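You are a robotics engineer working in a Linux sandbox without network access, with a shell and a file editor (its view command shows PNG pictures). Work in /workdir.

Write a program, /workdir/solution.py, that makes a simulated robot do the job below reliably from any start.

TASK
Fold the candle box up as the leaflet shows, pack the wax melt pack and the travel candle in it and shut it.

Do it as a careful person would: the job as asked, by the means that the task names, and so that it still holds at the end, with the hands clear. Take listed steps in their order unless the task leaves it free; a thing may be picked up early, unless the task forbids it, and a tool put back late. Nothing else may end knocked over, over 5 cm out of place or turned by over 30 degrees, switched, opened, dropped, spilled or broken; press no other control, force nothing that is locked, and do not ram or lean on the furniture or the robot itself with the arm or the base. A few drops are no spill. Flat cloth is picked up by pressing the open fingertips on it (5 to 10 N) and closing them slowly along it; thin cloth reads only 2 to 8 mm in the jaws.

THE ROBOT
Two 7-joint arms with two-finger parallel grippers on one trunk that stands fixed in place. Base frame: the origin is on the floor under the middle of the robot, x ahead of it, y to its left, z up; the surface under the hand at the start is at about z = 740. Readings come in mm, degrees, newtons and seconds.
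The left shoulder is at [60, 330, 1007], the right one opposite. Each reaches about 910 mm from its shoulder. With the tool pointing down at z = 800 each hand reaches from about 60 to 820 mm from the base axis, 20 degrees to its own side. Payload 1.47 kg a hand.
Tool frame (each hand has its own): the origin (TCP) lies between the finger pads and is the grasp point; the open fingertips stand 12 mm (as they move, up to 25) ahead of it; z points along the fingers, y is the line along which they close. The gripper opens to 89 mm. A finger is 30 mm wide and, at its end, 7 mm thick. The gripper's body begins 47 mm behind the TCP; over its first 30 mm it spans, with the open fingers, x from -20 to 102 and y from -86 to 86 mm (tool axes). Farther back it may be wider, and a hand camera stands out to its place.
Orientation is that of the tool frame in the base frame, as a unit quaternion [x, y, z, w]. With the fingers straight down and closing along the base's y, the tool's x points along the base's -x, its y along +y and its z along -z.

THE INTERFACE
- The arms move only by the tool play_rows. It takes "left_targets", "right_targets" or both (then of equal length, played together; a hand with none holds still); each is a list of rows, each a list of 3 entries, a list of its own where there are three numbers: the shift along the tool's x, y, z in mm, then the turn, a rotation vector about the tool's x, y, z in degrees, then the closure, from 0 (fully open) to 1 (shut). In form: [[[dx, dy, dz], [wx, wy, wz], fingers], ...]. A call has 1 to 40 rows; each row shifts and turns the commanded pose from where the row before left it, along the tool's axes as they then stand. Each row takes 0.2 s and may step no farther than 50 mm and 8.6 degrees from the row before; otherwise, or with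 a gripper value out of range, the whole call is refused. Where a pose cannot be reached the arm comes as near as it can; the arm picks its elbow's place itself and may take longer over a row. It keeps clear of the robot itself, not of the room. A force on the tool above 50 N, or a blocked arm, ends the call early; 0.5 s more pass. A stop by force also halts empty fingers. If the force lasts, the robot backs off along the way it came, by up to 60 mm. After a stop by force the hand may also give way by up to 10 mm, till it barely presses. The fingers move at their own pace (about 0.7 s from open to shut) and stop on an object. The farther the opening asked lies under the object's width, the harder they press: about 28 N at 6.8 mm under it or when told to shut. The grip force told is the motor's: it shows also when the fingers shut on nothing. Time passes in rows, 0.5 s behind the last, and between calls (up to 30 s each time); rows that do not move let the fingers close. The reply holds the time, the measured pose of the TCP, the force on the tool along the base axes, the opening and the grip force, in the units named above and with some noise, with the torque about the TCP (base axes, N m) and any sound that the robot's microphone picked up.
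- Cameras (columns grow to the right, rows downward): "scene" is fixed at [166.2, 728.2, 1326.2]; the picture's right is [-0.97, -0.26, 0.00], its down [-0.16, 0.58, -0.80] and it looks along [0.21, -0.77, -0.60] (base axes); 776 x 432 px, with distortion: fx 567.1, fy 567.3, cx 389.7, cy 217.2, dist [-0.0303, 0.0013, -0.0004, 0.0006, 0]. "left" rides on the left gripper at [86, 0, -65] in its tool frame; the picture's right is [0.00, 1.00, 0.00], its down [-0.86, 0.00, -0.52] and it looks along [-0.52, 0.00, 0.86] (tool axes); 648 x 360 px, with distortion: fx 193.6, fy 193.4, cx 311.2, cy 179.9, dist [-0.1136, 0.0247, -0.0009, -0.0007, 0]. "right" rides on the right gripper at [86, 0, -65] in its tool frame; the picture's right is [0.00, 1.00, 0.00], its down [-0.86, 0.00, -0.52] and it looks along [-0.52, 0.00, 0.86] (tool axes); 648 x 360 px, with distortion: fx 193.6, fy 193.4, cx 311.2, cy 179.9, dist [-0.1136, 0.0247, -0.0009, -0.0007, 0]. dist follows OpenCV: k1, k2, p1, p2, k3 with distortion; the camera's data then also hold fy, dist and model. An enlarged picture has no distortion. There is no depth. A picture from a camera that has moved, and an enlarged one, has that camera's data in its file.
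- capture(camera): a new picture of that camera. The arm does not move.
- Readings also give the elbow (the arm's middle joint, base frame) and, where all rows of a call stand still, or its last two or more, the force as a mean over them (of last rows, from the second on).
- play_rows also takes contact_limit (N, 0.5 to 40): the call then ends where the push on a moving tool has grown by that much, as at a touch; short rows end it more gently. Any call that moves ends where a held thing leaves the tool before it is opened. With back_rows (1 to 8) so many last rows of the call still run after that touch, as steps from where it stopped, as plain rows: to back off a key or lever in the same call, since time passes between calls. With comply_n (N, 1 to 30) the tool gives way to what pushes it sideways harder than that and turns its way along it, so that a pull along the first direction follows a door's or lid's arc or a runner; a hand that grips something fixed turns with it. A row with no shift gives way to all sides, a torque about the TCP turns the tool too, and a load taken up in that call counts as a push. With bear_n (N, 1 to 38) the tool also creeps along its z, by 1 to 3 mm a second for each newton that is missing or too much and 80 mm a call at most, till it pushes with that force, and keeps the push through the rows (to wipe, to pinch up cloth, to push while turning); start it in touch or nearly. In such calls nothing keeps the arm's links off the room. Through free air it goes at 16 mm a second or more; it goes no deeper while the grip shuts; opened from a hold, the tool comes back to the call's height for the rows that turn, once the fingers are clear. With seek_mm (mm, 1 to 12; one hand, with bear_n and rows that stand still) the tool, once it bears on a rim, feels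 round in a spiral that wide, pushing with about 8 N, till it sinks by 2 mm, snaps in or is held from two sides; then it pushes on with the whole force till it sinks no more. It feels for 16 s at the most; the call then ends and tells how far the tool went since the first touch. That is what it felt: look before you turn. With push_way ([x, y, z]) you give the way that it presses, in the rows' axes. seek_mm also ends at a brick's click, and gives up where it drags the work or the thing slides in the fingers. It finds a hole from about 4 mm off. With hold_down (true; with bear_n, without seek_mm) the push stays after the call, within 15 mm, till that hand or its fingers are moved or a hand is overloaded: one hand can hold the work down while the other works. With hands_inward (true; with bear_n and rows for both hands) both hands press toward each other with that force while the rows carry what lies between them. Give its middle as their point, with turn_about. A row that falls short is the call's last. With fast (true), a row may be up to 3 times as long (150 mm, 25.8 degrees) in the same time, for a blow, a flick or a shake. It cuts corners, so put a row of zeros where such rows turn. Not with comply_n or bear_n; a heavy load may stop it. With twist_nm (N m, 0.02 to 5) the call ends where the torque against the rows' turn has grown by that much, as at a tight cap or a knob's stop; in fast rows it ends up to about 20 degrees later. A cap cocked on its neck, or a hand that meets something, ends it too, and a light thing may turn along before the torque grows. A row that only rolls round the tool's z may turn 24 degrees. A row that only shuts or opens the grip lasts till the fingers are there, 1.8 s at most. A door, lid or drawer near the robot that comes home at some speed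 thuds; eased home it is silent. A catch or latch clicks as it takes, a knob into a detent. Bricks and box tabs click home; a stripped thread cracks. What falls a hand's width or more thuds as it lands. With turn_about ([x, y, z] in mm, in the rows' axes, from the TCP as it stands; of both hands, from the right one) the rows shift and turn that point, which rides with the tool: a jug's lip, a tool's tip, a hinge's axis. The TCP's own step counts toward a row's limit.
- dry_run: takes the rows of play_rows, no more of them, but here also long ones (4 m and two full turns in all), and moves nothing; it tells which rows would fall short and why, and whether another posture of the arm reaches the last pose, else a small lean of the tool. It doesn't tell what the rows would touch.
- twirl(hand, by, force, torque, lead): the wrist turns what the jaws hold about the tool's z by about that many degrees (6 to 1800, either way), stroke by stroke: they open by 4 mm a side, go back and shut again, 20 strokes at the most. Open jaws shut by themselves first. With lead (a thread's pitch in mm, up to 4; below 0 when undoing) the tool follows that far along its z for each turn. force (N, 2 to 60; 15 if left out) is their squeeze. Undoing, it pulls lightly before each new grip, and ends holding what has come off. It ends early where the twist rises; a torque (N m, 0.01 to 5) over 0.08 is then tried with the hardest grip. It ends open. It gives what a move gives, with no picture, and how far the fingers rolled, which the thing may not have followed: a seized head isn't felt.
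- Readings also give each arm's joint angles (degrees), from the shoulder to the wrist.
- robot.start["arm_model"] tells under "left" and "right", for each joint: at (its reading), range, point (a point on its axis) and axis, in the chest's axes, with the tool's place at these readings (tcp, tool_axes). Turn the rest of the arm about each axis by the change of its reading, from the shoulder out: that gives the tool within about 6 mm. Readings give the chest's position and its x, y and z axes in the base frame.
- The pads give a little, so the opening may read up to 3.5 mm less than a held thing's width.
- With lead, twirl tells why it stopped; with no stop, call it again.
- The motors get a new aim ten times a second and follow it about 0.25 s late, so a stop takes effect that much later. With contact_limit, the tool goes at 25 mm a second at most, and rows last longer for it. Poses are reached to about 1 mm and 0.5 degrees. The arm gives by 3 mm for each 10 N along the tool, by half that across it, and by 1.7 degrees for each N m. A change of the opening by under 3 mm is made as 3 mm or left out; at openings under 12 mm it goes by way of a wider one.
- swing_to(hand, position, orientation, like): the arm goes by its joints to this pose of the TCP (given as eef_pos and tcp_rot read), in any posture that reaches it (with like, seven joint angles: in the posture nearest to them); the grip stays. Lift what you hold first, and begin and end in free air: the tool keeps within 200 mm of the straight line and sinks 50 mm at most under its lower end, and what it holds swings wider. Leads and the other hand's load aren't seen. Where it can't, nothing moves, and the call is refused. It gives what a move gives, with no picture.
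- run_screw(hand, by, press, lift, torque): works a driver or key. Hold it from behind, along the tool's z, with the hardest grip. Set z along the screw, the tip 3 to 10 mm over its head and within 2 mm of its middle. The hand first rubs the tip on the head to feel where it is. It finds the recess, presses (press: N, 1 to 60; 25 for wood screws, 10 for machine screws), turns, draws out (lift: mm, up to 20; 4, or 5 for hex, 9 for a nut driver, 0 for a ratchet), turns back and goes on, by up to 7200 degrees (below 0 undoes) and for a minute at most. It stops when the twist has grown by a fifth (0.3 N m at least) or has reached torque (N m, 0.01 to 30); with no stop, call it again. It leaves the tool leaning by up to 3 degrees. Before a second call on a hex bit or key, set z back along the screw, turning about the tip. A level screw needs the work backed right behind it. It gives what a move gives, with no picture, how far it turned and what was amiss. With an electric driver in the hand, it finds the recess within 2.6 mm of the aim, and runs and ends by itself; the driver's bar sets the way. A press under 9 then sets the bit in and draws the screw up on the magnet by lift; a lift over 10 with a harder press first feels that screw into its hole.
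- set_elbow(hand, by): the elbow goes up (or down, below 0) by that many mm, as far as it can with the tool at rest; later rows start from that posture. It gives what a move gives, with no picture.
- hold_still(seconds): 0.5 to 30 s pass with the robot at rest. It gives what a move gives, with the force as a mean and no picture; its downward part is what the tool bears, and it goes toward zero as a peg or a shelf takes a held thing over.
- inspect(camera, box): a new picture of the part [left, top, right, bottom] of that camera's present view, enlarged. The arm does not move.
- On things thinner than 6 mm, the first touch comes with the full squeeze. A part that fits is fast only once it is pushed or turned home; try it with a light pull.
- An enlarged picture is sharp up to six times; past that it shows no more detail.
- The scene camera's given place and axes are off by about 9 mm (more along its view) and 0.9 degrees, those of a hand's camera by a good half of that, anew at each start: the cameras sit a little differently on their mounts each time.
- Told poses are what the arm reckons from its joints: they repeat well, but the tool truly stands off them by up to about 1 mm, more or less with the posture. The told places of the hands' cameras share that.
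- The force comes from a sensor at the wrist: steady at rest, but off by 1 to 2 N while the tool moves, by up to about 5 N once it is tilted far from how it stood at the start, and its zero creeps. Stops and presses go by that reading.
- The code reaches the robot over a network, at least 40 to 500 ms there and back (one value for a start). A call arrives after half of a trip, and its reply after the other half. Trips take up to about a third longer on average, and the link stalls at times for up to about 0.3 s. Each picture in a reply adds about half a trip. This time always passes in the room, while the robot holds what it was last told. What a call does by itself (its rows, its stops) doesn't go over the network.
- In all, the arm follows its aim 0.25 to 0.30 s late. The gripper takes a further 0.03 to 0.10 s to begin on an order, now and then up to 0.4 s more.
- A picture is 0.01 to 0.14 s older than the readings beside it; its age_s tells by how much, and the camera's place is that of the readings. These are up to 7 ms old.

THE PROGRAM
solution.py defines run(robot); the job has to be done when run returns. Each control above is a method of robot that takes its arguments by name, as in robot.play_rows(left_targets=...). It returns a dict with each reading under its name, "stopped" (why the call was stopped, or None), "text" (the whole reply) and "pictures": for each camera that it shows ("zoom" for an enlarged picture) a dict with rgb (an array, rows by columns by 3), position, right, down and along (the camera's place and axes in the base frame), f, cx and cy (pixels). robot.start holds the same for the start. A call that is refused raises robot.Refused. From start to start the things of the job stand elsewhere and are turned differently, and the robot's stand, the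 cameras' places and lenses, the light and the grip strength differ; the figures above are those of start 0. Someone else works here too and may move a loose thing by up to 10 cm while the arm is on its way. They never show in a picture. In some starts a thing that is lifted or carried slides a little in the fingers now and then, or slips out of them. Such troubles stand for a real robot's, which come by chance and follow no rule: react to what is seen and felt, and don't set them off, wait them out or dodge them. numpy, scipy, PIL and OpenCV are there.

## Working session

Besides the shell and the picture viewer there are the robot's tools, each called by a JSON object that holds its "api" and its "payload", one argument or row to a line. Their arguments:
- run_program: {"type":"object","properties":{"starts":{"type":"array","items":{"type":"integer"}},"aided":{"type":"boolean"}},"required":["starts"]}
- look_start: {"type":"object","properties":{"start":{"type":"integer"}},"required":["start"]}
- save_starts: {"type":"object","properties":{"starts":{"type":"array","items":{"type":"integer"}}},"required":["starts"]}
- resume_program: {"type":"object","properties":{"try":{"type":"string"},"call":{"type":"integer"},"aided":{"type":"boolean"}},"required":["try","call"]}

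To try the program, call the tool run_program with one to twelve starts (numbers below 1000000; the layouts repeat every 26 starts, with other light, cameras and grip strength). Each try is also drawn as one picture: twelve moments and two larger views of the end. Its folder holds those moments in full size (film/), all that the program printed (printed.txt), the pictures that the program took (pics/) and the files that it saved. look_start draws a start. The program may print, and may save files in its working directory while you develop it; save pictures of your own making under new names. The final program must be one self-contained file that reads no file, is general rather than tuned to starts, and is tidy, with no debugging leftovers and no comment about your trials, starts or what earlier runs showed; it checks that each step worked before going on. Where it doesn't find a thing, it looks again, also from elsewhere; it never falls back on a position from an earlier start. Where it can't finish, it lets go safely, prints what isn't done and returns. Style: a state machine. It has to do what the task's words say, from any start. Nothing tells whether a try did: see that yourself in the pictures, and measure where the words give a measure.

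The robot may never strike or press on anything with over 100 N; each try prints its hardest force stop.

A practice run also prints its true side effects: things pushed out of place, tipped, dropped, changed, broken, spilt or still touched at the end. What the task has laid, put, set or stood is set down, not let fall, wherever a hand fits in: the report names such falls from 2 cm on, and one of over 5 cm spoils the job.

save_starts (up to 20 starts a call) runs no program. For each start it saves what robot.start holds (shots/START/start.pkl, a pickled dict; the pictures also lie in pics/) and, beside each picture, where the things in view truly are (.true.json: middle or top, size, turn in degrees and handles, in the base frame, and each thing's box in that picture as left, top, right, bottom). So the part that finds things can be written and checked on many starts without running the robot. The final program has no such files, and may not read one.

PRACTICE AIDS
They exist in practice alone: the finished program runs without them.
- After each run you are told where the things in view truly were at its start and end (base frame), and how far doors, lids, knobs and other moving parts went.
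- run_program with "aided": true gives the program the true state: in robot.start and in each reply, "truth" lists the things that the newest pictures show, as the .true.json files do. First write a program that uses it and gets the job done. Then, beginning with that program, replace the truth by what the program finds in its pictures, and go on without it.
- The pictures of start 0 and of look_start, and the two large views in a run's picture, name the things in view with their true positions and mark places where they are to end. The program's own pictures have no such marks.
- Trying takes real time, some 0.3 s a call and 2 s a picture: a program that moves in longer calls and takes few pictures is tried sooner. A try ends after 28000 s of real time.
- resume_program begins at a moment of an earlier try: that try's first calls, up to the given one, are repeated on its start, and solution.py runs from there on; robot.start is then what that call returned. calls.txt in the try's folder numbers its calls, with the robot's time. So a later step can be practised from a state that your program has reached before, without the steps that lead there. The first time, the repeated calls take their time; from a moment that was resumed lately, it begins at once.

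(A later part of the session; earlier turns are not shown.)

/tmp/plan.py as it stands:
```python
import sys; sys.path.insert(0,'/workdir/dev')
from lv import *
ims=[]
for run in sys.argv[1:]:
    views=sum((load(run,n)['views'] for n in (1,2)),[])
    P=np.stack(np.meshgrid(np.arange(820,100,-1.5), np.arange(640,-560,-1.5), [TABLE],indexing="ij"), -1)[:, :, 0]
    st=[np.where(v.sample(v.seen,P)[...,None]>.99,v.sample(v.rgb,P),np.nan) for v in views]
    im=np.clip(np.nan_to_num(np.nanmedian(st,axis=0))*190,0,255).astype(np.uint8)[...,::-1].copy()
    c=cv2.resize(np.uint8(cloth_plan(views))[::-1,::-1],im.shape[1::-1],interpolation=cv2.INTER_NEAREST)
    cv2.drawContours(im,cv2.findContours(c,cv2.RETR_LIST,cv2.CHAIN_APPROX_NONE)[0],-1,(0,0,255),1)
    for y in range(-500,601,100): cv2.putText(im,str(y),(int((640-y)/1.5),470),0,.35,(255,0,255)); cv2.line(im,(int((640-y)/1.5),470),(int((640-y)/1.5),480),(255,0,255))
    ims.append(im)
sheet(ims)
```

```bash
cd /workdir; cat src/p3_job.py | sed -n 420,925p
```

```text
            edge = (vec(side * FLOOR_X, y, HALF) + SIDE * across
                    + HALF * (sind(angle) * outward - cosd(angle) * UP))
            if angle < 90 - slant:
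                return self.pad_way(edge - ramp * min(bite, (edge[2] - lowest) / cosd(slant)), axes, width, outward)
            return self.pad_way(edge - bite * across, axes, width, outward)
        spot = (-side * 32, y - end * 10)
        self.approach({hand: beside(100), holder: self.way((*spot, 100), holding, 0)})
        self.locate(**{name: 8})
        self.hold(holder, spot, holding, 30)
        self.move(hand, beside(55), beside(20), beside(10), beside(lowest))
        self.move(hand, *map(under, np.linspace(12, 133, 28)), step=5)
        self.wait(9)
        self.move(hand, *map(under, np.linspace(133, 62, 10)))
        self.move(hand, hand.shifted(self.along(*25 * ramp)))
        self.rise(110, hand, holder)
        self.box[name] = 77.0
        self.locate(**{name: 12})
        self.require(self.box[name] > 65, f"the {name} side stands at only {self.box[name]:.0f} degrees")

    # -- leaflet, step 3: the ears

    def fold_front_ears(self):
        self.fold_ears("front", -1, self.front, self.rear)
        return "fold_back_ears"

    def fold_back_ears(self):
        self.fold_ears("back", 1, self.rear, self.front)
        return "fold_front_wall"

    def fold_ears(self, name, end, hand, holder):
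        """Pinches each ear from above and turns it about its hinge."""
        holding, spot = tool(-90 * end, 10, -90 * end), (0, -end * 128)

        def ear(side, angle, width, height=20, out=0):
            across = cosd(angle) * end * Y - sind(angle) * side * X
            point = vec(side * (FLOOR_X + out), end * EAR_Y, height) + 32 * across
            return self.way(point, frame(-UP, side * across), width)
        self.approach({holder: self.way((*spot, 110), holding, 0), hand: ear(1, 0, 30, 110)})
        self.locate()
        self.hold(holder, spot, holding, 18)
        for wall, side in (("near", 1), ("far", -1)):
            if self.box[f"{wall} {name} ear"] > 45:
                continue
            self.move(hand, *(ear(side, 0, 30, height, 6) for height in (90, 55, 40, 28, 20)))
            self.pinch(hand, ear(side, 0, 0))
            self.move(hand, *(ear(side, angle, 0) for angle in np.linspace(0, 142, 20)[1:]))
            self.wait(5)
            self.check_pinch(hand)
            self.box[f"{wall} {name} ear"] = 83.0
            self.move(hand, *(ear(side, angle, 0) for angle in np.linspace(142, 80, 9)[1:]),
                      *[ear(side, 80, 24)] * 3, ear(side, 80, 24, 90))
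        self.rise(110, holder)

    # -- leaflet, steps 4 and 5: the front wall, rolled in over the ears

    def fold_front_wall(self):
        """Raises the front flap with a finger, rolls it over the ears and presses its tabs home."""
        front, rear = self.front, self.rear
        gripping, x = tool(90, 18, 90), -33

        def wall(lift, width, out=0):
            return self.way((FLOOR_X + out, 12, 9.6 + lift), gripping, width)

        def finger(x, y, z, lean, side, back=0.0):
            return self.way((x, y, z), tool(180, lean, -90), 0, (0, side, tip_depth(0) - back))

        def heading(angle):
            return vec(-cosd(angle), sind(angle))

        def raising(angle, shift):
            point = (vec(shift - FLOOR_Y, HALF) + 87.3 * heading(angle) + HALF * heading(angle - 90)
                     - 15 * heading(max(angle, 60)))
            return finger(np.interp(angle, (45, 85), (20, x)), *point, np.interp(angle, (60, 90), (30, 15)), 13, 8.5)

        def rolling(angle, radius, *tool_point):
            point = (vec(-63, 40.3) + WALL_TOP * heading(min(angle, 140)) + radius * heading(angle)
                     + HALF * heading(angle - 90))
            return finger(x, *point, *tool_point)
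        self.approach({front: finger(20, -170, 90, 30, 6.5), rear: wall(100, 30, 5)})
        self.locate()
        self.move(rear, wall(100, 30, 5), wall(45, 30, 5), wall(28, 30, 5), wall(14, 30, 4), wall(0, 30, 4))
        self.pinch(rear, wall(0, 0))
        self.box["near"] = 88.0
        self.locate()
        grip = rear.aim

        def lifted(height):
            return grip._replace(position=grip.position + height * UP)
        if self.box["front"] < 30:
            self.move(rear, lifted(58), step=15)
            self.check_pinch(rear)
            self.move(front, finger(20, -170, 30, 30, 6.5))
            self.move(front, raising(22, -28), raising(22, -7), step=8)
            self.play({rear: [lifted(height) for height in (40, 20, 0)],
                       front: [raising(22, shift) for shift in (-6, -3, 1)]}, step=8)
        self.move(rear, lifted(-7))
        if self.box["inner"] < 40:
            self.move(front, *(raising(angle, 1) for angle in np.linspace(22, 90, 18)))
            self.move(front, *(rolling(angle, 27, np.interp(angle, (110, 170), (15, 0)), 6.5)
                               for angle in range(110, 181, 10)), step=3)
        else:
            self.move(front, finger(x, -66, 90, 0, -6.5), finger(x, -66, 60, 0, -6.5))
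            self.move(front, finger(x, -66, 38, 0, -6.5), finger(x, -38, 38, 0, -6.5), step=2.5)
        self.move(front, rolling(184, 22, 0, -6.5),
                  *(rolling(angle, radius, 0, -6.5) for angle, radius in ((195, 24), (210, 27), (225, 31), (233, 35))),
                  step=2.5)
        self.move(front, *(rolling(angle, radius, 0, -13, 8.5)
                           for angle, radius in ((245, 25), (258, 25), (270, 25), (282, 26))), step=2)
        self.move(front, *[finger(x, -50, 4.5, 0, 0)] * 3, step=3)
        self.bear(front, 13, self.along(0, -1, 0))
        self.stand_on(front, 32, (0, -4))
        self.move(rear, *[rear.shifted(width=26)] * 3, rear.shifted(75 * UP, 26))
        self.box.update(WALL_LOCKED, top=60, inner=118)
        self.box["x"], self.box["y"] = self.to_base((0, self.tip(front)[1] + 44, 0))[:2]
        pressing = tool(130, 30, 40)
        self.approach({rear: self.way((65, -30, 110), pressing, 0)})
        self.locate()
        self.move(rear, *(self.way((50, FRONT_MIDDLE - 3, z), pressing, 0) for z in (85, 65, 52)))
        for force in (20, 32, 38):
            heard = self.bear(rear, force, -UP)["text"]
            if "click" in heard or self.tip(rear)[2] < 38:
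                break
        self.move(rear, rear.shifted(50 * UP), step=12)
        self.move(front, front.shifted(self.along(0, 12, 18)), step=4)
        self.rise(130, front, rear)
        return "check_front_wall"

    def check_front_wall(self):
        """Looks whether the front wall stays up by itself."""
        self.approach({self.rear: self.way((0, 130, 170), tool(90), OPEN),
                       self.front: self.way((20, -100, 130), tool(180), OPEN)})
        self.locate(WALL_LOCKED, WALL_CURLED, WALL_RAISED, WALL_FLAT, front=5)
        return "crease_lid" if self.box["front"] > 80 else "fold_front_wall"

    # -- leaflet, steps 6 and 7: the back wall, the wings and the flap

    def crease_lid(self):
        """Tips the box forward by its front wall, so that the other hand can pinch the lid's parts."""
        front, rear = self.front, self.rear
        foot, rest = (0, -65, 0), 50

        def tipped(way, tilt):
            return self.pivoted(way, foot, X, tilt)

        def wall(width, tilt=0, lift=0):
            return tipped(self.way((20, FRONT_MIDDLE, 16 + lift), tool(180), width), tilt)

        def wing(side, width, tilt, back, fold=0, away=0, lead=0):
            hinge, along, normal = lid_frame(back)
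            across = cosd(fold) * side * X + sind(fold) * normal
            slant = 10 if side < 0 else 2
            shaft = cosd(slant) * along + sind(slant) * across
            point = hinge + side * LID_X * X + 80 * along + 22 * across + away * shaft + lead * (normal + along / 3)
            return tipped(self.way(point, frame(-shaft, -side * across), width), tilt)

        def flap(width, tilt, back, fold=0, away=0):
            hinge, along, normal = lid_frame(back)
            shaft = cosd(fold) * along + sind(fold) * normal
            return tipped(self.way(hinge + LID * along + (8 + away) * shaft, frame(-shaft, -X), width), tilt)

        def together(*stations):
            moments = np.vstack([np.linspace(a, b, 7)[1:] for a, b in zip(stations, stations[1:])])
            self.play({front: [wall(0, tilt) for tilt in moments[:, 0]],
                       rear: [wing(-1, 0, tilt, back, fold, 0, lead) for tilt, back, fold, lead in moments]})

        def take(way_at):
            """Pinches a panel, coming from beyond its edge; way_at takes the opening and the distance."""
            self.move(rear, way_at(60, 10), step=20)
            self.move(rear, *[way_at(0, 0)] * 3)
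            self.check_pinch(rear)
        self.approach({rear: self.way((0, 260, 240), tool(90), 60)})
        self.approach({front: wall(34, 0, 110)})
        self.locate(**{key: 12 for key in ("back", "near wing", "far wing", "flap") if self.box[key] > 3})
        self.move(front, *(wall(34, 0, lift) for lift in (60, 36, 24, 12, 0)))
        self.pinch(front, front.aim, 9.4)
        self.box.update(self.work_place(440, 130, 95))
        back, fold = self.box["back"], self.box["far wing"]
        tilt = 45 - back / 2
        self.move(front, *divide(front.aim, wall(0), 6), *(wall(0, angle) for angle in np.linspace(0, tilt, 10)))
        self.check_pinch(front, 9.4)
        self.approach({rear: wing(-1, 60, tilt, back, fold, 90)})
        take(lambda width, away: wing(-1, width, tilt, back, fold, away))
        self.box["back"] = 46.0
        together((tilt, back, fold, 0), (25, max(back, 20), fold, 5), (5, 55, fold, 7), (5, 92, fold, 7))
        self.wait(5)
        together((5, 92, fold, 7), (20, rest, fold, 0))
        for side, name in ((-1, "far wing"), (1, "near wing")):
            fold = self.box[name]
            if side > 0:
                self.approach({rear: wing(side, 60, 20, rest, fold, 90)})
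                take(lambda width, away: wing(1, width, 20, rest, fold, away))
            self.box[name] = 51.0
            self.move(rear, *(wing(side, 0, 20, rest, angle) for angle in np.linspace(fold, 96, 15)[1:]))
            self.check_pinch(rear)
            self.move(rear, *(wing(side, 0, 20, rest, angle) for angle in np.linspace(96, 51, 8)[1:]),
                      *[wing(side, 30, 20, rest, 51)] * 3, wing(side, 30, 20, rest, 51, 90))
        fold = self.box["flap"]
        self.move(rear, flap(60, 20, rest, fold, 55))
        take(lambda width, away: flap(width, 20, rest, fold, away))
        tilts = np.linspace(20, 0, 6)[1:]
        self.play({front: [wall(0, tilt) for tilt in tilts],
                   rear: [flap(0, tilt, rest, max(fold, 20 - tilt)) for tilt in tilts]})
        self.move(front, *[wall(34)] * 3, wall(34, 0, 60), self.way((20, -220, 150), tool(180), 34))
        self.box["flap"] = 54.0
        self.move(rear, *(flap(0, 0, *pair) for pair in np.linspace((rest, max(fold, 20)), (22, 100), 14)))
        self.wait(2)
        self.check_pinch(rear)
        self.move(rear, *(flap(0, 0, *pair) for pair in np.linspace((22, 100), (rest, 54), 9)),
                  *[flap(40, 0, rest, 54)] * 3, flap(40, 0, rest, 54, 70))
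        self.rise(260, rear)
        self.locate(back=10, lid=8)
        self.require(self.box["back"] > 30, "the back wall's fold did not take")
        return "make_room" if self.in_the_way() else self.packing_step()

    # -- packing

    def packing_step(self):
        return ("pack_wax", "pack_candle", "tuck_wings")[len(self.packed)]

    def grasp_of(self, item):
        """Where in the box frame an item was last seen, and where the camera of the hand that takes it points."""
        place = self.places[item.name]
        across = self.box["mirror"] * (place["yaw"] - self.box["yaw"]) + 90
        camera = item.camera + (across - item.camera + 90) % 180 - 90 if item is WAX else item.camera
        return self.to_box(vec(place["x"], place["y"], TABLE))[:2], camera

    def free_place(self):
        """The nearest place at which the box leaves room to take the next item, or else to shut it."""
        if not self.unpacked():
            return self.work_place(450, 130, 0)
        item, (right, left) = self.unpacked()[0], self.cloths
        if item.name not in self.places or np.abs(self.grasp_of(item)[0]).max() < FLOOR_X + 20:
            return self.box
        spot, camera = self.grasp_of(item)
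        gripper = np.array([gripper_balls(*self.way((*spot, z), tool(camera), 80)[:2]) for z in (8, 35, 60)])
        card = np.vstack([point for solid in box_solids(self.box) for point in np.linspace(solid[1:], solid[:-1], 4)])
        shifts = [vec(x, y, 0) for x, y in product((0, -20, -40), range(-80, 81, 20)) if x == y == 0 or (
            self.box["x"] + x > self.edge + 90 and right + 180 < self.box["y"] + y < left - 150)]
        x, y, _ = min(shifts, key=lambda shift: np.linalg.norm(shift) / 100 + crowding(
            gripper, np.c_[card + shift, np.full(len(card), 5)]))
        return {"x": self.box["x"] + x, "y": self.box["y"] + y}

    def in_the_way(self):
        place = self.free_place()
        return np.hypot(place["x"] - self.box["x"], place["y"] - self.box["y"]) > 19

    def aside(self, hand):
        """Where a hand waits, out of the other's way and with the box in view."""
        return self.way((0, -220, 180) if hand is self.front else (0, 260, 220), tool(180), OPEN)

    def make_room(self):
        """Slides the box by its front wall."""
        front = self.front

        def wall(width, height):
            return self.way((34, FRONT_MIDDLE, height), tool(180), width)
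        self.approach({self.rear: self.aside(self.rear)})
        self.approach({front: wall(28, 125)})
        self.locate()
        self.move(front, *(wall(28, height) for height in (76, 52, 40, 28, 20)))
        self.pinch(front, front.aim, 9.4)
        self.box.update(self.free_place())
        self.move(front, wall(0, 20), step=10)
        self.move(front, *[wall(28, 20)] * 3, wall(28, 110))
        return self.packing_step()

    def pack_wax(self):
        return self.pack(WAX)

    def pack_candle(self):
        return self.pack(CANDLE)

    def seek(self, item, *hands):
        """Looks for an item near where it was; if need be all over, from higher up and with both cameras."""
        last = self.places.get(item.name)
        near = last is None or np.hypot(PLAN[..., 0] - last["x"], PLAN[..., 1] - last["y"]) < 140
        for region in (self.region & near, self.region, self.region):
            place = find_item(item, self.look(*hands), region)
            if place:
                self.places[item.name] = place
                return
            self.step_back()
            hands = self.hands
        raise Failed(f"the {item.name} was not found")

    def pack(self, item):
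        """Carries an item, low over the table and round the raised lid, to its slot."""
        firm, slack, low, carry = item.width - 4, item.width + 6, 8, 56

        def at(spot, height, camera, width):
            return self.way((*spot, height), tool(camera), width, (0, 0, tip_depth(item.width)))

        def check_hold(trouble):
            self.require(abs(hand.width - item.width) < 2.5, f"the {item.name} {trouble}")
        if item.name not in self.places:
            self.seek(item)
        spot, camera = self.grasp_of(item)
        hand = self.rear if spot[1] > 0 else self.front
        self.approach({self.other(hand): self.aside(self.other(hand))})
        self.approach({hand: at(spot, 185, camera, 80)})
        self.locate()
        for height in (90, 45, 42):
            self.seek(item, hand)
            if self.in_the_way():
                self.rise(185, hand)
                return "make_room"
            before, (spot, camera) = spot, self.grasp_of(item)
            self.require(height == 90 or np.linalg.norm(spot - before) < 15, f"the {item.name} has moved")
            outside = np.abs(spot).max() > FLOOR_X
            wide = 80 if outside else item.width + 12
            self.move(hand, at(spot, height, camera, wide))
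        self.move(hand, at(spot, low, camera, wide), contact_limit=8, step=5)
        self.require(self.tip(hand)[2] < 20, f"a finger landed on the {item.name}")
        self.move(hand, *[at(spot, low, camera, firm)] * 4)
        self.move(hand, at(spot, carry, camera, firm), step=13)
        check_hold("is not in the fingers")
        start = hand.aim
        self.locate()
        route = [at(item.slot, carry, item.camera, firm)]
        if spot[1] > 50:
            route[:0] = [at((min(spot[0], -165), spot[1]), carry, camera, firm),
                         *(at(point, carry, item.camera, firm) for point in ((-155, 50), (-110, item.slot[1])))]
        self.move(hand, *route)
        check_hold("slipped out")
        self.move(hand, at(item.slot, low - 2, item.camera, firm), contact_limit=3, step=4)
        if self.tip(hand)[2] > 22:
            self.move(hand, *route[::-1], start)
            self.require(False, f"the {item.name} did not reach the box's floor")
        self.move(hand, *[hand.shifted(width=slack)] * 3)
        self.move(hand, at(item.slot, 70, item.camera, slack), step=20)
        self.move(hand, at(item.slot, 120, item.camera, OPEN))
        self.check_packed(item, hand)
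        self.rise(200, hand)
        self.packed.append(item.name)
        return "make_room" if self.in_the_way() else self.packing_step()

    def check_packed(self, item, hand):
        place = find_item(item, self.look(hand), self.region, TABLE + 2 * HALF)
        self.require(place, f"the {item.name} is not to be seen in the box")
        self.places[item.name] = place
        reach = np.abs([self.to_box(corner) for corner in placed(item.shape, place)]).max(axis=0)
        self.require(reach[0] < FLOOR_X + 4 and reach[1] < FLOOR_Y + 4, f"the {item.name} is not in the box")

    # -- leaflet, step 8: shutting

    def on_lid(self, back, lid, squeeze, lean, gap=-1.0):
        """The rear hand with one finger on the lid's back and the other beside the far wing."""
        point = lid_point(back, lid, 15 + squeeze, 86, -HALF - gap)
        return self.pad_way(point, turn(X, -lean) @ tool(90, 15, 180), 80, X, -PAD_HALF_WIDTH)

    def tuck_wings(self):
        """Swings the lid over and holds both wings in while they enter between the sides."""
        front, rear = self.front, self.rear
        holding = turn(X, 35) @ tool(180)

        def at_wing(opening, x, inward=18, along=76):
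            return self.way(lid_point(90, 90 - opening, x, along, inward), turn(X, 15) @ tool(180, 25, 0), 0,
                            (PAD_HALF_WIDTH, 0, tip_depth(0)))

        def behind(y, z):
            way = self.on_lid(self.box["back"], self.box["lid"], -19, 50, 25)
            return way._replace(position=way.position + self.along(0, y, z))
        self.approach({rear: self.way((0, 270, 230), tool(90), 80)})
        self.approach({front: self.way((45, -58, 130), holding, 0), rear: behind(70, 90)})
        self.locate(back=8, lid=8)
        self.hold(front, (45, -57), holding, 10, 46)
        back, lid = self.box["back"], self.box["lid"]
        self.move(rear, behind(70, 20), behind(0, 0))
        self.move(rear, self.on_lid(back, lid, -19, 50, 0), step=8)
        self.move(rear, *(self.on_lid(angle, lid, -19, lean, 0) for angle, lean in np.linspace((back, 50), (92, 44), 14)),
                  *(self.on_lid(92, angle, -19, 44, 0) for angle in np.linspace(lid, 38, 7)), self.on_lid(92, 38, -19, 44))
        self.move(front, self.way((60, -80, 65), holding, 0), self.way((125, -80, 80), holding, 0))
        self.rise(90, front)
        self.move(front, at_wing(52, 105), at_wing(52, 94), at_wing(52, 83))
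        self.play({rear: [self.on_lid(92, 38, squeeze, 44) for squeeze in (-12, -6, 0, 0)],
                   front: [at_wing(52, 62.5 - squeeze) for squeeze in (-12, -6, 0, 0)]}, step=3)
        openings = np.linspace(46, 26, 9)
        self.play({rear: [self.on_lid(91, 89 - opening, 0, min(44, opening + 2)) for opening in openings],
                   front: [at_wing(opening, 62.5) for opening in openings]}, step=4)
        self.play({rear: [self.on_lid(91, 63, -15, 28)], front: [at_wing(26, 80)]}, step=4)
        self.move(front, at_wing(26, 110), at_wing(26, 110, -70, 130))
        self.move(rear, self.on_lid(91, 63, -18, 28), *[self.on_lid(91, 69, -18, 22)] * 3, step=4)
        self.wait(6)
        self.move(rear, rear.shifted(self.along(-6, 4, 12)), step=3)
        self.move(rear, rear.shifted(self.along(-10, 30, 50)))
        return "check_lid"

    def check_lid(self):
        """Looks along the front wall and from behind how far the box is shut, and names the step that is due."""
        self.approach({self.front: self.way((35, -58, 130), tool(180), OPEN),
                       self.rear: self.way((-70, 130, 190), tool(135), OPEN)})
        self.locate(SPRUNG_OPEN, WINGS_IN, FLAP_OUTSIDE, FLAP_IN, back=8, lid=8, flap=5)
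        back, lid, flap = (self.box[key] for key in ("back", "lid", "flap"))
        overhang = -FLOOR_Y - lid_point(back, lid, 0, LID + FLAP * cosd(flap), FLAP * sind(flap))[1]
        if self.box["near wing"] < 80:
            return "tuck_wings"
        if back + lid < 163:
            return "tuck_flap"
        if overhang > 4.5:
            return "raise_lid"
        return "done" if self.lid_pressed and 173 < back + lid < 188 else "press_lid"

    def at_back(self, y, z=36):
        """The rear hand with a fingertip's edge behind the box."""
        return self.way((0, y, z), tool(90, 30, 90), 0, FINGER_EDGE)

    def raise_lid(self):
        """Lifts the lid by its flap, so that the flap can swing over the front wall."""
        front, rear = self.front, self.rear

        def under_flap(y, z):
            return self.way((0, y, z), tool(180, 40, -90), 0, (0, PAD_THICKNESS, tip_depth(0)))
        self.approach({front: under_flap(-110, 120), rear: self.at_back(120, 130)})
        self.locate()
        self.play({rear: [self.at_back(110, 110), self.at_back(85)],
                   front: [under_flap(-105, 90), under_flap(-95, 24)]})
        self.play({rear: [self.at_back(65)], front: [under_flap(-68, 24)]}, step=5)
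        self.move(front, under_flap(-68, 49), step=3)
        self.play({rear: [self.at_back(85)], front: [under_flap(-95, 49)]}, step=8)
        self.rise(130, front, rear)
        return "check_lid"

    def tuck_flap(self):
        """Folds the flap in with a fingertip on its face, which then takes it down behind the front wall."""
        front, rear = self.front, self.rear
        _, ahead, level = lid_point(self.box["back"], self.box["lid"], 0, LID, 0)

        def at_flap(y, z):
            return self.way((0, y, z), tool(-90, 5, 90), 0, FINGER_EDGE)
        self.approach({front: at_flap(-100, 150), rear: self.at_back(120, 130)})
        self.locate()
        self.play({rear: [self.at_back(110, 110), self.at_back(85)],
                   front: [at_flap(-100, 130), at_flap(-88, level - 9)]})
        self.move(rear, self.at_back(61), step=4)
        self.move(front, at_flap(ahead - 22, level - 9), step=5)
        self.play({front: [at_flap(ahead + y, level - z) for y, z in ((-14, 12), (-8, 14), (-2, 15), (-2, 15))],
                   rear: [self.at_back(y) for y in (59, 55, 50, 50)]}, step=2)
        self.bear(rear, 11, self.along(0, -1, 0), 1.6, stay=True)
        self.move(front, at_flap(ahead - 2, 60), step=1.5)
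        self.require(self.push(front)[2] > -12, "the flap has landed on the front wall")
        self.move(front, *[at_flap(ahead - 2, 42)] * 2, step=1.5)
        flap, back = (self.tip(hand, FINGER_EDGE[0])[1] for hand in (front, rear))
        self.play({front: [at_flap(flap - 4, 44), at_flap(flap - 14, 48)],
                   rear: [self.at_back(back + 12), self.at_back(back + 25)]}, step=4)
        self.rise(130, front, rear)
        self.box["x"], self.box["y"] = self.to_base((0, back - 65, 0))[:2]
        return "check_lid"

    def press_lid(self):
        """Presses the front wall's top flat, then the lid till it lies level with the walls."""
        def at(y, height):
            return self.way((0, y, height), tool(-90), 0)
        self.approach({self.front: at(-33, 100)})
        self.locate()
        self.move(self.front, at(-70, 65), at(-70, 50))
        self.bear(self.front, 30, -UP, stay=True)
        self.wait(6)
        self.move(self.front, at(-70, 60), at(-70, 80), at(-33, 80), at(-33, 65))
        self.move(self.front, at(-33, 39.5), step=3)
        self.wait(8)
        self.move(self.front, at(-33, 50), step=3)
        self.rise(140, self.front)
        self.lid_pressed = True
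        return "check_lid"


class Rehearsal(Job):
    """Goes through a state without the robot, to learn the waypoints that follow each approach."""

    def __init__(self, job):
        vars(self).update(copy.deepcopy(vars(job), {id(job.robot): None, id(job.cameras): None}))
        self.job = job

    def plan(self, state):
        self.script = self.job.script = []
        getattr(self, state)()

    def play(self, paths, approaching=(), **options):
        for ways in zip(*paths.values()):
            for hand, way in zip(paths, ways):
                hand.aim = way
                self.readings[hand.name + "_eef_pos"] = way.position
                self.readings[hand.name + "_tcp_rot"] = Rotation.from_matrix(way.axes).as_quat()
            self.script.append(Moment({hand.name: hand.aim for hand in self.hands}, approaching))
        return {"text": "", "stopped": "contact_limit" in options}

    def approach(self, hovers):
        self.play({hand: [hover] for hand, hover in hovers.items()}, [hand.name for hand in hovers])

    def feel(self, hand, way_at, depth, *_):
        return depth

    def seek(self, item, *hands):
        self.places.setdefault(item.name, {"x": self.edge + 320, "y": self.box["y"], "z": TABLE, "yaw": 0.0})

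    def tip(self, hand, x=0.0):
        return self.to_box(hand.aim.position + hand.aim.axes @ (x, 0, tip_depth(0)))

    def skip(self, *_, **__):
        return []

    wait = require = look = locate = check_packed = skip


def run(robot):
    Job(robot).run()
```

```bash
cd /workdir; cat dev/lidev.py; cat dev/lv.py; grep -n "^def \|^class \|    def " src/p2_vision.py; sed -n '/^class View/,/^def /p' src/p2_vision.py
```

```text
import sys; sys.path.insert(0,'/workdir/dev')
from ev import *
def one(a):
    run,n=a
    d=pickle.load(open(f'/workdir/runs/{run}/look_{n:03d}.pkl','rb'))
    if d['state']!='check_lid' or not d['true'] or not d.get('forms'): return
    d=load(run,n); b=B(d); t=d['true']
    try: b.locate(SPRUNG_OPEN, WINGS_IN, FLAP_OUTSIDE, FLAP_IN, back=8, lid=8, flap=5)
    except Failed: return '%s:%d BAD'%(run,n)
    def over(B_): return -FLOOR_Y - lid_point(B_['back'], B_['lid'], 0, LID + FLAP * cosd(B_['flap']), FLAP * sind(B_['flap']))[1]
    x=b.box; strip=np.array([(u,-71.,40.) for u in range(-35,36,5)]); P=np.array([[b.to_base(p) for p in strip]])
    v=d['views'][0 if x['mirror']>0 else 1]
    return (round(t['back']+t['lid']),'%s:%d true sum %.0f flap %.0f over %.0f wing %.0f | sum %.0f flap %.0f over %.1f | strip card %.2f bare %.2f'%(run[:3]+run[9:],n,t['back']+t['lid'],t['flap'],over(t),t['near wing'],x['back']+x['lid'],x['flap'],over(x),v.sample(v.card,P).mean(),v.sample(v.bare,P).mean()))
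if __name__=='__main__':
    jobs=[(os.path.basename(os.path.dirname(f)),int(f[-7:-4])) for r in sys.argv[1:] for f in sorted(glob.glob(f'/workdir/runs/{r}*/look_*.pkl')) if int(f[-7:-4])>36]
    R=[r for r in Pool(2).map(one,jobs) if r]
    for r in R:
        if isinstance(r,str): print(r)
    for r in sorted(r for r in R if not isinstance(r,str)):
        if r[0]>=162 or ' sum 16' in r[1].split('|')[1] and int(r[1].split('|')[1].split()[1])>162: print(r[1])
    print(len(R))
"load look pickles: from lv import *; L=load(run,n)"
import pickle,glob,os,sys,time
exec(open('/workdir/src/p1_base.py').read()+open('/workdir/src/p2_vision.py').read()+open('/workdir/src/p3_job.py').read())
np.set_printoptions(precision=1,suppress=True,linewidth=200)
_m={}
def model(run):
    if run not in _m: _m[run]=pickle.load(open(sorted(glob.glob(f'/workdir/runs/{run}/state_*.pkl'))[0],'rb'))['model']
    return _m[run]
def load(run,n):
    d=pickle.load(open(f'/workdir/runs/{run}/look_{n:03d}.pkl','rb')); d['views']=[]; d['box'].setdefault('pitch',0.)
    if d['true']: d['true'].setdefault('pitch',0.)
    for s in d['shots']:
        r=dict(s); r.update(model(run)); hands=[Hand(h,r) for h in('left','right')]
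        c=Camera(s['picture']); c.error,c.white=d['cams'][s['camera']]; c.error=c.error.copy()
        d['views'].append(View(c,s['picture'],hands[0].solids()+hands[1].solids()))
    return d
def show(view,solids=None,extra=None,crop=True,scale=1.6):
    im=np.clip(view.rgb*190,0,255).astype(np.uint8)[...,::-1].copy(); im[~view.seen]=(im[~view.seen]*.5).astype(np.uint8)+np.uint8([40,0,0])
    im=cv2.resize(im,None,fx=scale,fy=scale,interpolation=cv2.INTER_CUBIC)
    if solids is not None:
        rows=view.outline(solids)
        if len(rows):
            px=view.trace(np.vstack(solids),rows); off,tell=view.edges(px,rows[:,3:],3)
            for p,o,t in zip(px,off,tell): cv2.circle(im,tuple(((p+.5)*scale-.5).round().astype(int)),1,(0,200,0) if t and abs(o)<1.8 else (0,0,255) if t else (255,128,0),-1)
    for s in extra or []: cv2.polylines(im,[cv2.convexHull(((view.project(s)+.5)*scale).astype(np.int32))],True,(255,0,255),1)
    if crop and solids is not None:
        c=np.clip(view.project(np.vstack(solids)),0,CANVAS); c=(c.min(0)+c.max(0))/2*scale; w,h=640,440
        x=int(np.clip(c[0]-w/2,0,im.shape[1]-w)); y=int(np.clip(c[1]-h/2,0,im.shape[0]-h)); im=im[y:y+h,x:x+w]
    return im
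def sheet(ims,cols=2,name='/tmp/sheet.png'):
    ims=list(ims)+[np.zeros_like(ims[0])]*(-len(ims)%cols)
    cv2.imwrite(name,np.vstack([np.hstack(ims[i:i+cols]) for i in range(0,len(ims),cols)]))
15:def symmetric(*half):
19:def box_panels():
31:        def flipped(*points):
47:def prism(outline, height):
56:def box_axes(box):
61:def box_solids(box):
83:def rings(*sizes):
96:def wall_form(front, top, inner, sides, ears):
101:def lid_form(back, lid, wings, flap):
120:class Camera:
123:    def __init__(self, picture):
134:class View:
137:    def __init__(self, camera, picture, solids):
162:    def local(self, points):
167:    def project(self, points):
171:    def sample(self, image, points):
175:    def lookup(image, pixels):
179:    def draw(self, solids):
187:    def outline(self, solids):
211:    def trace(self, corners, rows):
216:    def edges(self, pixels, normals, span):
234:def climb(score, guess, steps, rounds):
250:def find_blank(views):
267:def match_box(views, box, steps):
271:    def score(trial):
280:def fit_box(views, box, spread, cameras=(), spans=(9, 6, 4, 3, 3)):
324:def placed(shape, place):
328:def find_item(item, views, region, base=TABLE):
336:    def overlap(place):
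367:def cloth_plan(views):
374:def work_area(views, box):
391:def find_snag(views, box):
class View:
    """A picture without distortion, its colours told apart relative to the table's."""

    def __init__(self, camera, picture, solids):
        self.camera = camera
        self.position = np.array(picture["position"], float)
        self.axes = np.array([picture[key] for key in ("right", "down", "along")], float)
        raw = np.asarray(picture["rgb"], np.float32)
        rgb = cv2.remap(cv2.GaussianBlur(raw, (0, 0), 0.7), *camera.maps, cv2.INTER_LINEAR)
        inside = cv2.remap(np.ones(raw.shape[:2], np.float32), *camera.maps, cv2.INTER_LINEAR) > 0.99
        in_front = [solid for solid in solids if self.local(solid)[:, 2].min() > 10]
        self.seen = inside & (self.draw(in_front) == 0)
        if camera.white is None:
            table = self.sample(rgb * self.seen[..., None], PLAN[55:115, 75:225]).reshape(-1, 3)
            pale = table.min(axis=1)
            camera.white = np.median(table[pale >= np.percentile(pale[pale > 0], 60)], axis=0) + 2
        self.rgb = (rgb + 2) / camera.white
        red, self.light, blue = np.log(self.rgb).transpose(2, 0, 1)
        ruddy, warm = red - self.light, self.light - blue
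        brown = ruddy > 0.07 - 0.028 * self.light
        self.card = self.seen & brown & (warm < 0.55) & (ruddy < 0.32) & (self.light > -1.9)
        self.bare = self.seen & ~brown & (self.light > -1.3)
        self.cloth = (warm > 0.5) | (ruddy < -0.13)
        green = cv2.GaussianBlur(warm / 2 - ruddy, (0, 0), 1.0)
        off_cloth = cv2.blur(np.float32(self.cloth), (11, 11)) < 0.25
        self.colours = {"mint": (green > 0.035) & off_cloth & (self.light > -1.3),
                        "copper": (ruddy > np.maximum(0.11, 0.85 * warm + 0.02)) & (warm > 0.04) & (self.light > -1.8)}

    def local(self, points):
        local = (points - self.position) @ self.axes.T
        error = self.camera.error
        return local @ cv2.Rodrigues(np.radians(error[3:]))[0].T + error[:3]

    def project(self, points):
        local = self.local(points)
        return local[..., :2] / np.maximum(local[..., 2:], 10) * self.camera.focal + self.camera.centre

    def sample(self, image, points):
        return self.lookup(image, self.project(points))

    @staticmethod
    def lookup(image, pixels):
        return cv2.remap(image.astype(np.float32, copy=False), pixels.astype(np.float32), None,
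                         cv2.INTER_LINEAR)

    def draw(self, solids):
        """The mask that convex solids cover."""
        mask = np.zeros(CANVAS[::-1], np.uint8)
        for solid in solids:
            corners = np.round(np.clip(self.project(solid), -4000, 4000) * 8).astype(np.int32)
            cv2.fillConvexPoly(mask, cv2.convexHull(corners), 1, shift=3)
        return mask

    def outline(self, solids):
        """Points on the solids' common silhouette: two corners, the share between, the normal.

        The normal is the unit of later measures: a pixel long, or a millimetre where that is more.
        """
        rows, first = [], 0
        for solid in solids:
            pixels, depths = self.project(solid), self.local(solid)[:, 2]
            if depths.min() > 15:
                hull = cv2.convexHull(pixels.astype(np.float32), returnPoints=False).ravel()
                for a, b in zip(hull, np.roll(hull, -1)):
                    edge = pixels[b] - pixels[a]
                    length = np.linalg.norm(edge)
                    count = int(min(length, np.linalg.norm(solid[b] - solid[a])) / 3)
                    for share in (np.arange(count) + 0.5) / max(count, 1):
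                        size = max(1, self.camera.focal * ((1 - share) / depths[a] + share / depths[b]))
                        rows.append((first + a, first + b, share, *(size / length * vec(edge[1], -edge[0]))))
            first += len(solid)
        rows = np.array(rows).reshape(-1, 5)
        if len(rows):
            beyond = self.trace(np.vstack(solids), rows) + 2 * rows[:, 3:]
            rows = rows[self.lookup(self.draw(solids), beyond[None])[0] < 0.2]
        return rows

    def trace(self, corners, rows):
        pixels = self.project(corners)
        a, b = pixels[rows[:, 0].astype(int)], pixels[rows[:, 1].astype(int)]
        return a + rows[:, 2:3] * (b - a)

    def edges(self, pixels, normals, span):
        """How far along each normal the card ends (nan if it doesn't), and where that can be told."""
        reach = np.arange(-span, span + 0.1, 0.5)
        lines = pixels[:, None] + reach[:, None] * normals[:, None]
        card, bare = self.lookup(self.card, lines), self.lookup(self.bare, lines)
        drop = cv2.blur(card[:, :-1] * bare[:, 1:], (3, 1))
        middle = reach[np.argmax(drop * (1 - 0.01 * np.abs(reach[1:])), axis=1)] + 0.25
        close = pixels[:, None] + (middle[:, None] + np.arange(-3, 3.1, 0.5))[..., None] * normals[:, None]
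        tint = self.lookup(self.rgb[..., 0] - self.rgb[..., 1], close)
        inner, outer = tint[:, :2].mean(axis=1), tint[:, -2:].mean(axis=1)
        share = np.clip((tint - outer[:, None]) / np.maximum(inner - outer, 1e-3)[:, None], 0, 1)
        offset = middle - 3.25 + 0.5 * share.sum(axis=1)
        clean = ((drop.max(axis=1) > 0.1) & (inner - outer > 0.012)
                 & (self.lookup(self.bare, close[:, -3:]).min(axis=1) > 0.5))
        telling = (card + bare)[:, np.abs(reach) <= 3].min(axis=1) > 0.5
        return np.where(clean, offset, np.nan), telling


def climb(score, guess, steps, rounds):
```

```bash
cd /workdir; grep -n "\.last" src/*.py dev/*.py | cut -c1-220; cat dev/ed.py; sed -n '/^def cloth_plan/,$p' src/p2_vision.py; cat dev/plan.py
```

```text
src/dev_tail.py:100:            except Failed: s.log('  loc%d %.2f' % (s.nlook, np.divide(*s.last.agreement.sum(0)))); raise
src/dev_tail.py:102:            s.compare('  loc%d %.2f' % (s.nlook, np.divide(*s.last.agreement.sum(0))), [*loose, *(k for k in ('near wing', 'flap', 'inner') if forms and k in forms[0])]); return views
src/p3_job.py:83:            self.last = fit
dev/core.py:26:        s.call('capture',camera='scene'); t={x['name']:x for x in s.last['truth']}
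dev/core.py:106:        s.mv(F,P(80,30),P(45,30)); s.mv(F,P(17,30),step=10); s.mv(F,P(17,0),P(17,0)); s.st('pinched %.1f'%s.last[F+'_grip_width'])
dev/core.py:120:            s.mv(h,E(0,30,90),E(0,30,48)); s.mv(h,E(0,30),step=10); s.mv(h,E(0,0)); s.st('pinch %.1f'%s.last[h+'_grip_width'])
dev/core.py:131:        s.mv(K,P(48,26)); s.mv(K,P(19,26),step=10); s.mv(K,P(19,0)); s.st('pinched %.1f'%s.last[K+'_grip_width'])
dev/core.py:140:        s.mv(h,P(100,30,74)); s.mv(h,P(45,30,74)); s.mv(h,P(0,30,73),step=12); s.mv(h,P(0,0,69),P(0,0),P(0,0)); s.st('grabbed %.1f'%s.last[h+'_grip_width'])
dev/core.py:171:        cur={t['name']:t for t in s.last.get('truth',[])}; out=[]
dev/core.py:180:        extra=[l[:110] for l in s.last['text'].split('\n') if any(w in l for w in('leant','sound','heard','click','short','stopped','itself'))]
dev/ev.py:15:    f=b.last; e=box_axes(t).T@(f.box['x']-t['x'],f.box['y']-t['y'],0); e[2]=(f.box['yaw']-t['yaw']+180)%360-180
dev/lib.py:11:        s.r=robot; s.last=dict(robot.start); s.truth={}; s.note(robot.start)
dev/lib.py:13:        s.grip={h:float(np.clip(1-s.last[h+'_grip_width']/88.8,0,1)) for h in('left','right')}
dev/lib.py:16:        s.last.update(r)
dev/lib.py:20:    def pose(s,h): return np.array(s.last[h+'_eef_pos'],float),Rot.from_quat(s.last[h+'_tcp_rot']).as_matrix()
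dev/lib.py:21:    def force(s,h): return np.array(s.last[h+'_contact_force'],float)
dev/lib.py:107:        cur={t['name']:t for t in s.last.get('truth',[])}
dev/lib.py:111:        extra=[l for l in s.last['text'].split('\n') if any(w in l for w in('leant','sound','heard','click','short','stopped','itself'))]
dev/lib.py:112:        log('#%d t%.0f'%(s.n,s.last['t']),tag,'L',s.tip('left'),s.B.T@s.force('left'),'R',s.tip('right'),s.B.T@s.force('right'),a,bs,'; '.join(extra)[:200])
dev/lib.py:155:    a=s.arm[h]; q0=A(*s.last[h+'_joint angles'])
dev/lib.py:178:    p,_=b.pose(h); F=b.force(h); T=A(*b.last[h+'_ft_torque'])*1000
dev/lid.py:20:    s.mv(F,Fw(s,34,0,40)); s.mv(F,Fw(s,34),step=12); s.mv(F,Fw(s,0),Fw(s,0)); s.st('grabbed %.1f'%s.last[F+'_grip_width'])
dev/lid.py:24:    s.mv(K,P(60,43,0,0,10),step=20); s.mv(K,*[P(0,43,0)]*3); s.st('pinch %.1f'%s.last[K+'_grip_width'])
dev/lid.py:31:    s.mv(K,Wg(s,1,60,20,a,0,10),step=20); s.mv(K,*[Wg(s,1,0,20,a)]*3); s.st('pinch %.1f'%s.last[K+'_grip_width'])
dev/lid.py:36:    s.mv(K,Wg(s,1,60,20,a,90,90),Q(60,20,a,0,55)); s.mv(K,Q(60,20,a,0,10),step=20); s.mv(K,*[Q(0,20,a)]*3); s.st('pinch %.1f'%s.last[K+'_grip_width'])
dev/shut.py:9:        s.swing(h,P(130,80),[P(8,80)]); s.mv(h,P(45,80)); s.mv(h,P(8,80),step=15); s.mv(h,*[P(8,w-4)]*4); s.st('grip %.1f %.1f'%(s.last[h+'_grip_width'],s.last[h+'_gripper_force']))
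dev/shut.py:10:        f0=s.force(h); s.mv(h,*[P(57,w-4)]*4,step=13); s.st('weight %s %.1f'%(s.force(h)-f0,s.last[h+'_grip_width']))
dev/shut.py:11:        if s.last[h+'_grip_width']<w-2.5: continue
dev/shut.py:35:    if 'reach' in s.last['text']: return
dev/v.py:8:    for v in d['views']: ims.append(show(v,box_solids(b.last.box)))
dev/v.py:9:    print(a,{k:round(v) for k,v in b.last.box.items() if abs(v)>1},'\n   true',d['true'] and {k:round(v) for k,v in d['true'].items() if abs(v)>1})
def sub(s,a,b,n=1):
    assert s.count(a)>=1,a
    assert n!=1 or s.count(a)==1,('many',a)
    return s.replace(a,b)
def cut(s,a,b,new):
    i=s.index(a); j=s.index(b,i); return s[:i]+new+s[j:]
def cloth_plan(views):
    """The cells of the plan that most views show under cloth."""
    votes = sum(view.sample(view.cloth & view.seen, PLAN) for view in views)
    voters = sum(view.sample(view.seen & (view.light > -1.3), PLAN) for view in views)
    return votes > 0.6 * voters + 0.1


def work_area(views, box):
    """The x of the table's front edge, and the y of the cloths on both sides of the blank."""
    middle = np.abs(PLAN[0, :, 1] - box["y"]) < 250
    steps = 0
    for view in views:
        light = view.sample(view.light, PLAN)
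        seen = cv2.erode(view.sample(view.seen & ~view.card, PLAN), np.ones((5, 5))) > 0.99
        steps = steps + (np.clip(light[2:] - light[:-2], -0.3, 0.3) * (seen[2:] & seen[:-2]))[:, middle]
    ahead = PLAN[1:-1, 0, 0]
    edge = ahead[np.argmax(steps.sum(axis=1) * (ahead < box["x"]))]
    band = (PLAN[:, 0, 0] > edge + 20) & (PLAN[:, 0, 0] < edge + 220)
    taken = PLAN[0, cloth_plan(views)[band].sum(axis=0) >= 4, 1]
    right = max(taken[taken < box["y"] - 100], default=box["y"] - 320)
    left = min(taken[taken > box["y"] + 100], default=box["y"] + 320)
    return edge, right, left


def find_snag(views, box):
    """Where to pinch a cloth that lies on the blank's end; None if the blank is free."""
    card = np.zeros(PLAN.shape[:2], np.uint8)
    for solid in box_solids(box):
        cells = np.round((solid - PLAN[0, 0])[:, 1::-1] / CELL).astype(np.int32)
        cv2.fillConvexPoly(card, cv2.convexHull(cells), 1)
    cloth = np.uint8(cloth_plan(views))
    solid = CELL * cv2.distanceTransform(cloth, cv2.DIST_L2, 5) >= 12
    distance = CELL * (cv2.distanceTransform(1 - card, cv2.DIST_L2, 5) - cv2.distanceTransform(card, cv2.DIST_L2, 5))
    if not solid.any() or distance[solid].min() > 18:
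        return None
    return PLAN[solid & (distance < distance[solid].min() + 5)].mean(axis=0)
"plan.py RUN_startS:LOOK:cam ... : box-frame plan views of the lid end"
import sys,pickle,cv2,numpy as np
exec(open('/workdir/src/p1_base.py').read()+open('/workdir/src/p2_vision.py').read())
tiles=[]
for a in sys.argv[1:]:
    run,k,cam=a.split(':'); d=pickle.load(open(f'/workdir/runs/{run}/look_{int(k):03d}.pkl','rb'))
    s=[s for s in d['shots'] if s['camera']==cam][0]; p=s['picture']; b=d['true']; b['mirror']=-1 if cosd(b['yaw'])>0 else 1
    c=Camera(p)
    last=pickle.load(open(sorted(__import__('glob').glob(f'/workdir/runs/{run}/look_*.pkl'))[-1],'rb'))
    c.error,c.white=last['cams'][cam]
    v=View(c,p,[])
    X_,Y_=np.meshgrid(np.arange(-130,130,.5),np.arange(330,110,-.5))
    P=vec(b['x'],b['y'],TABLE)+np.stack([X_,Y_,0*X_+3],-1)@box_axes(b).T
    im=v.sample(v.rgb.astype(np.float32),P)
    im=np.clip(im*(215/np.percentile(im,95)),0,255).astype(np.uint8)
    px=lambda x,y:(int((x+130)*2),int((330-y)*2))
    for q in (((-64.4,110),(-64.4,221)),((64.4,110),(64.4,221)),((-64.4,221),(64.4,221))): cv2.line(im,px(*q[0]),px(*q[1]),(0,0,255),1)
    for t in d['truth']['yellow t-shirt']['own_corners']:
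        x,y,_=box_axes(b).T@(vec(*t)-vec(b['x'],b['y'],TABLE)); cv2.circle(im,px(x,y),4,(255,0,0),1)
    cv2.putText(im,a,(5,14),0,.45,(255,0,0),1); tiles.append(im)
while len(tiles)%3: tiles.append(0*tiles[0])
cv2.imwrite('/tmp/sheet.png',np.vstack([np.hstack(tiles[i:i+3]) for i in range(0,len(tiles),3)])[...,::-1])
```

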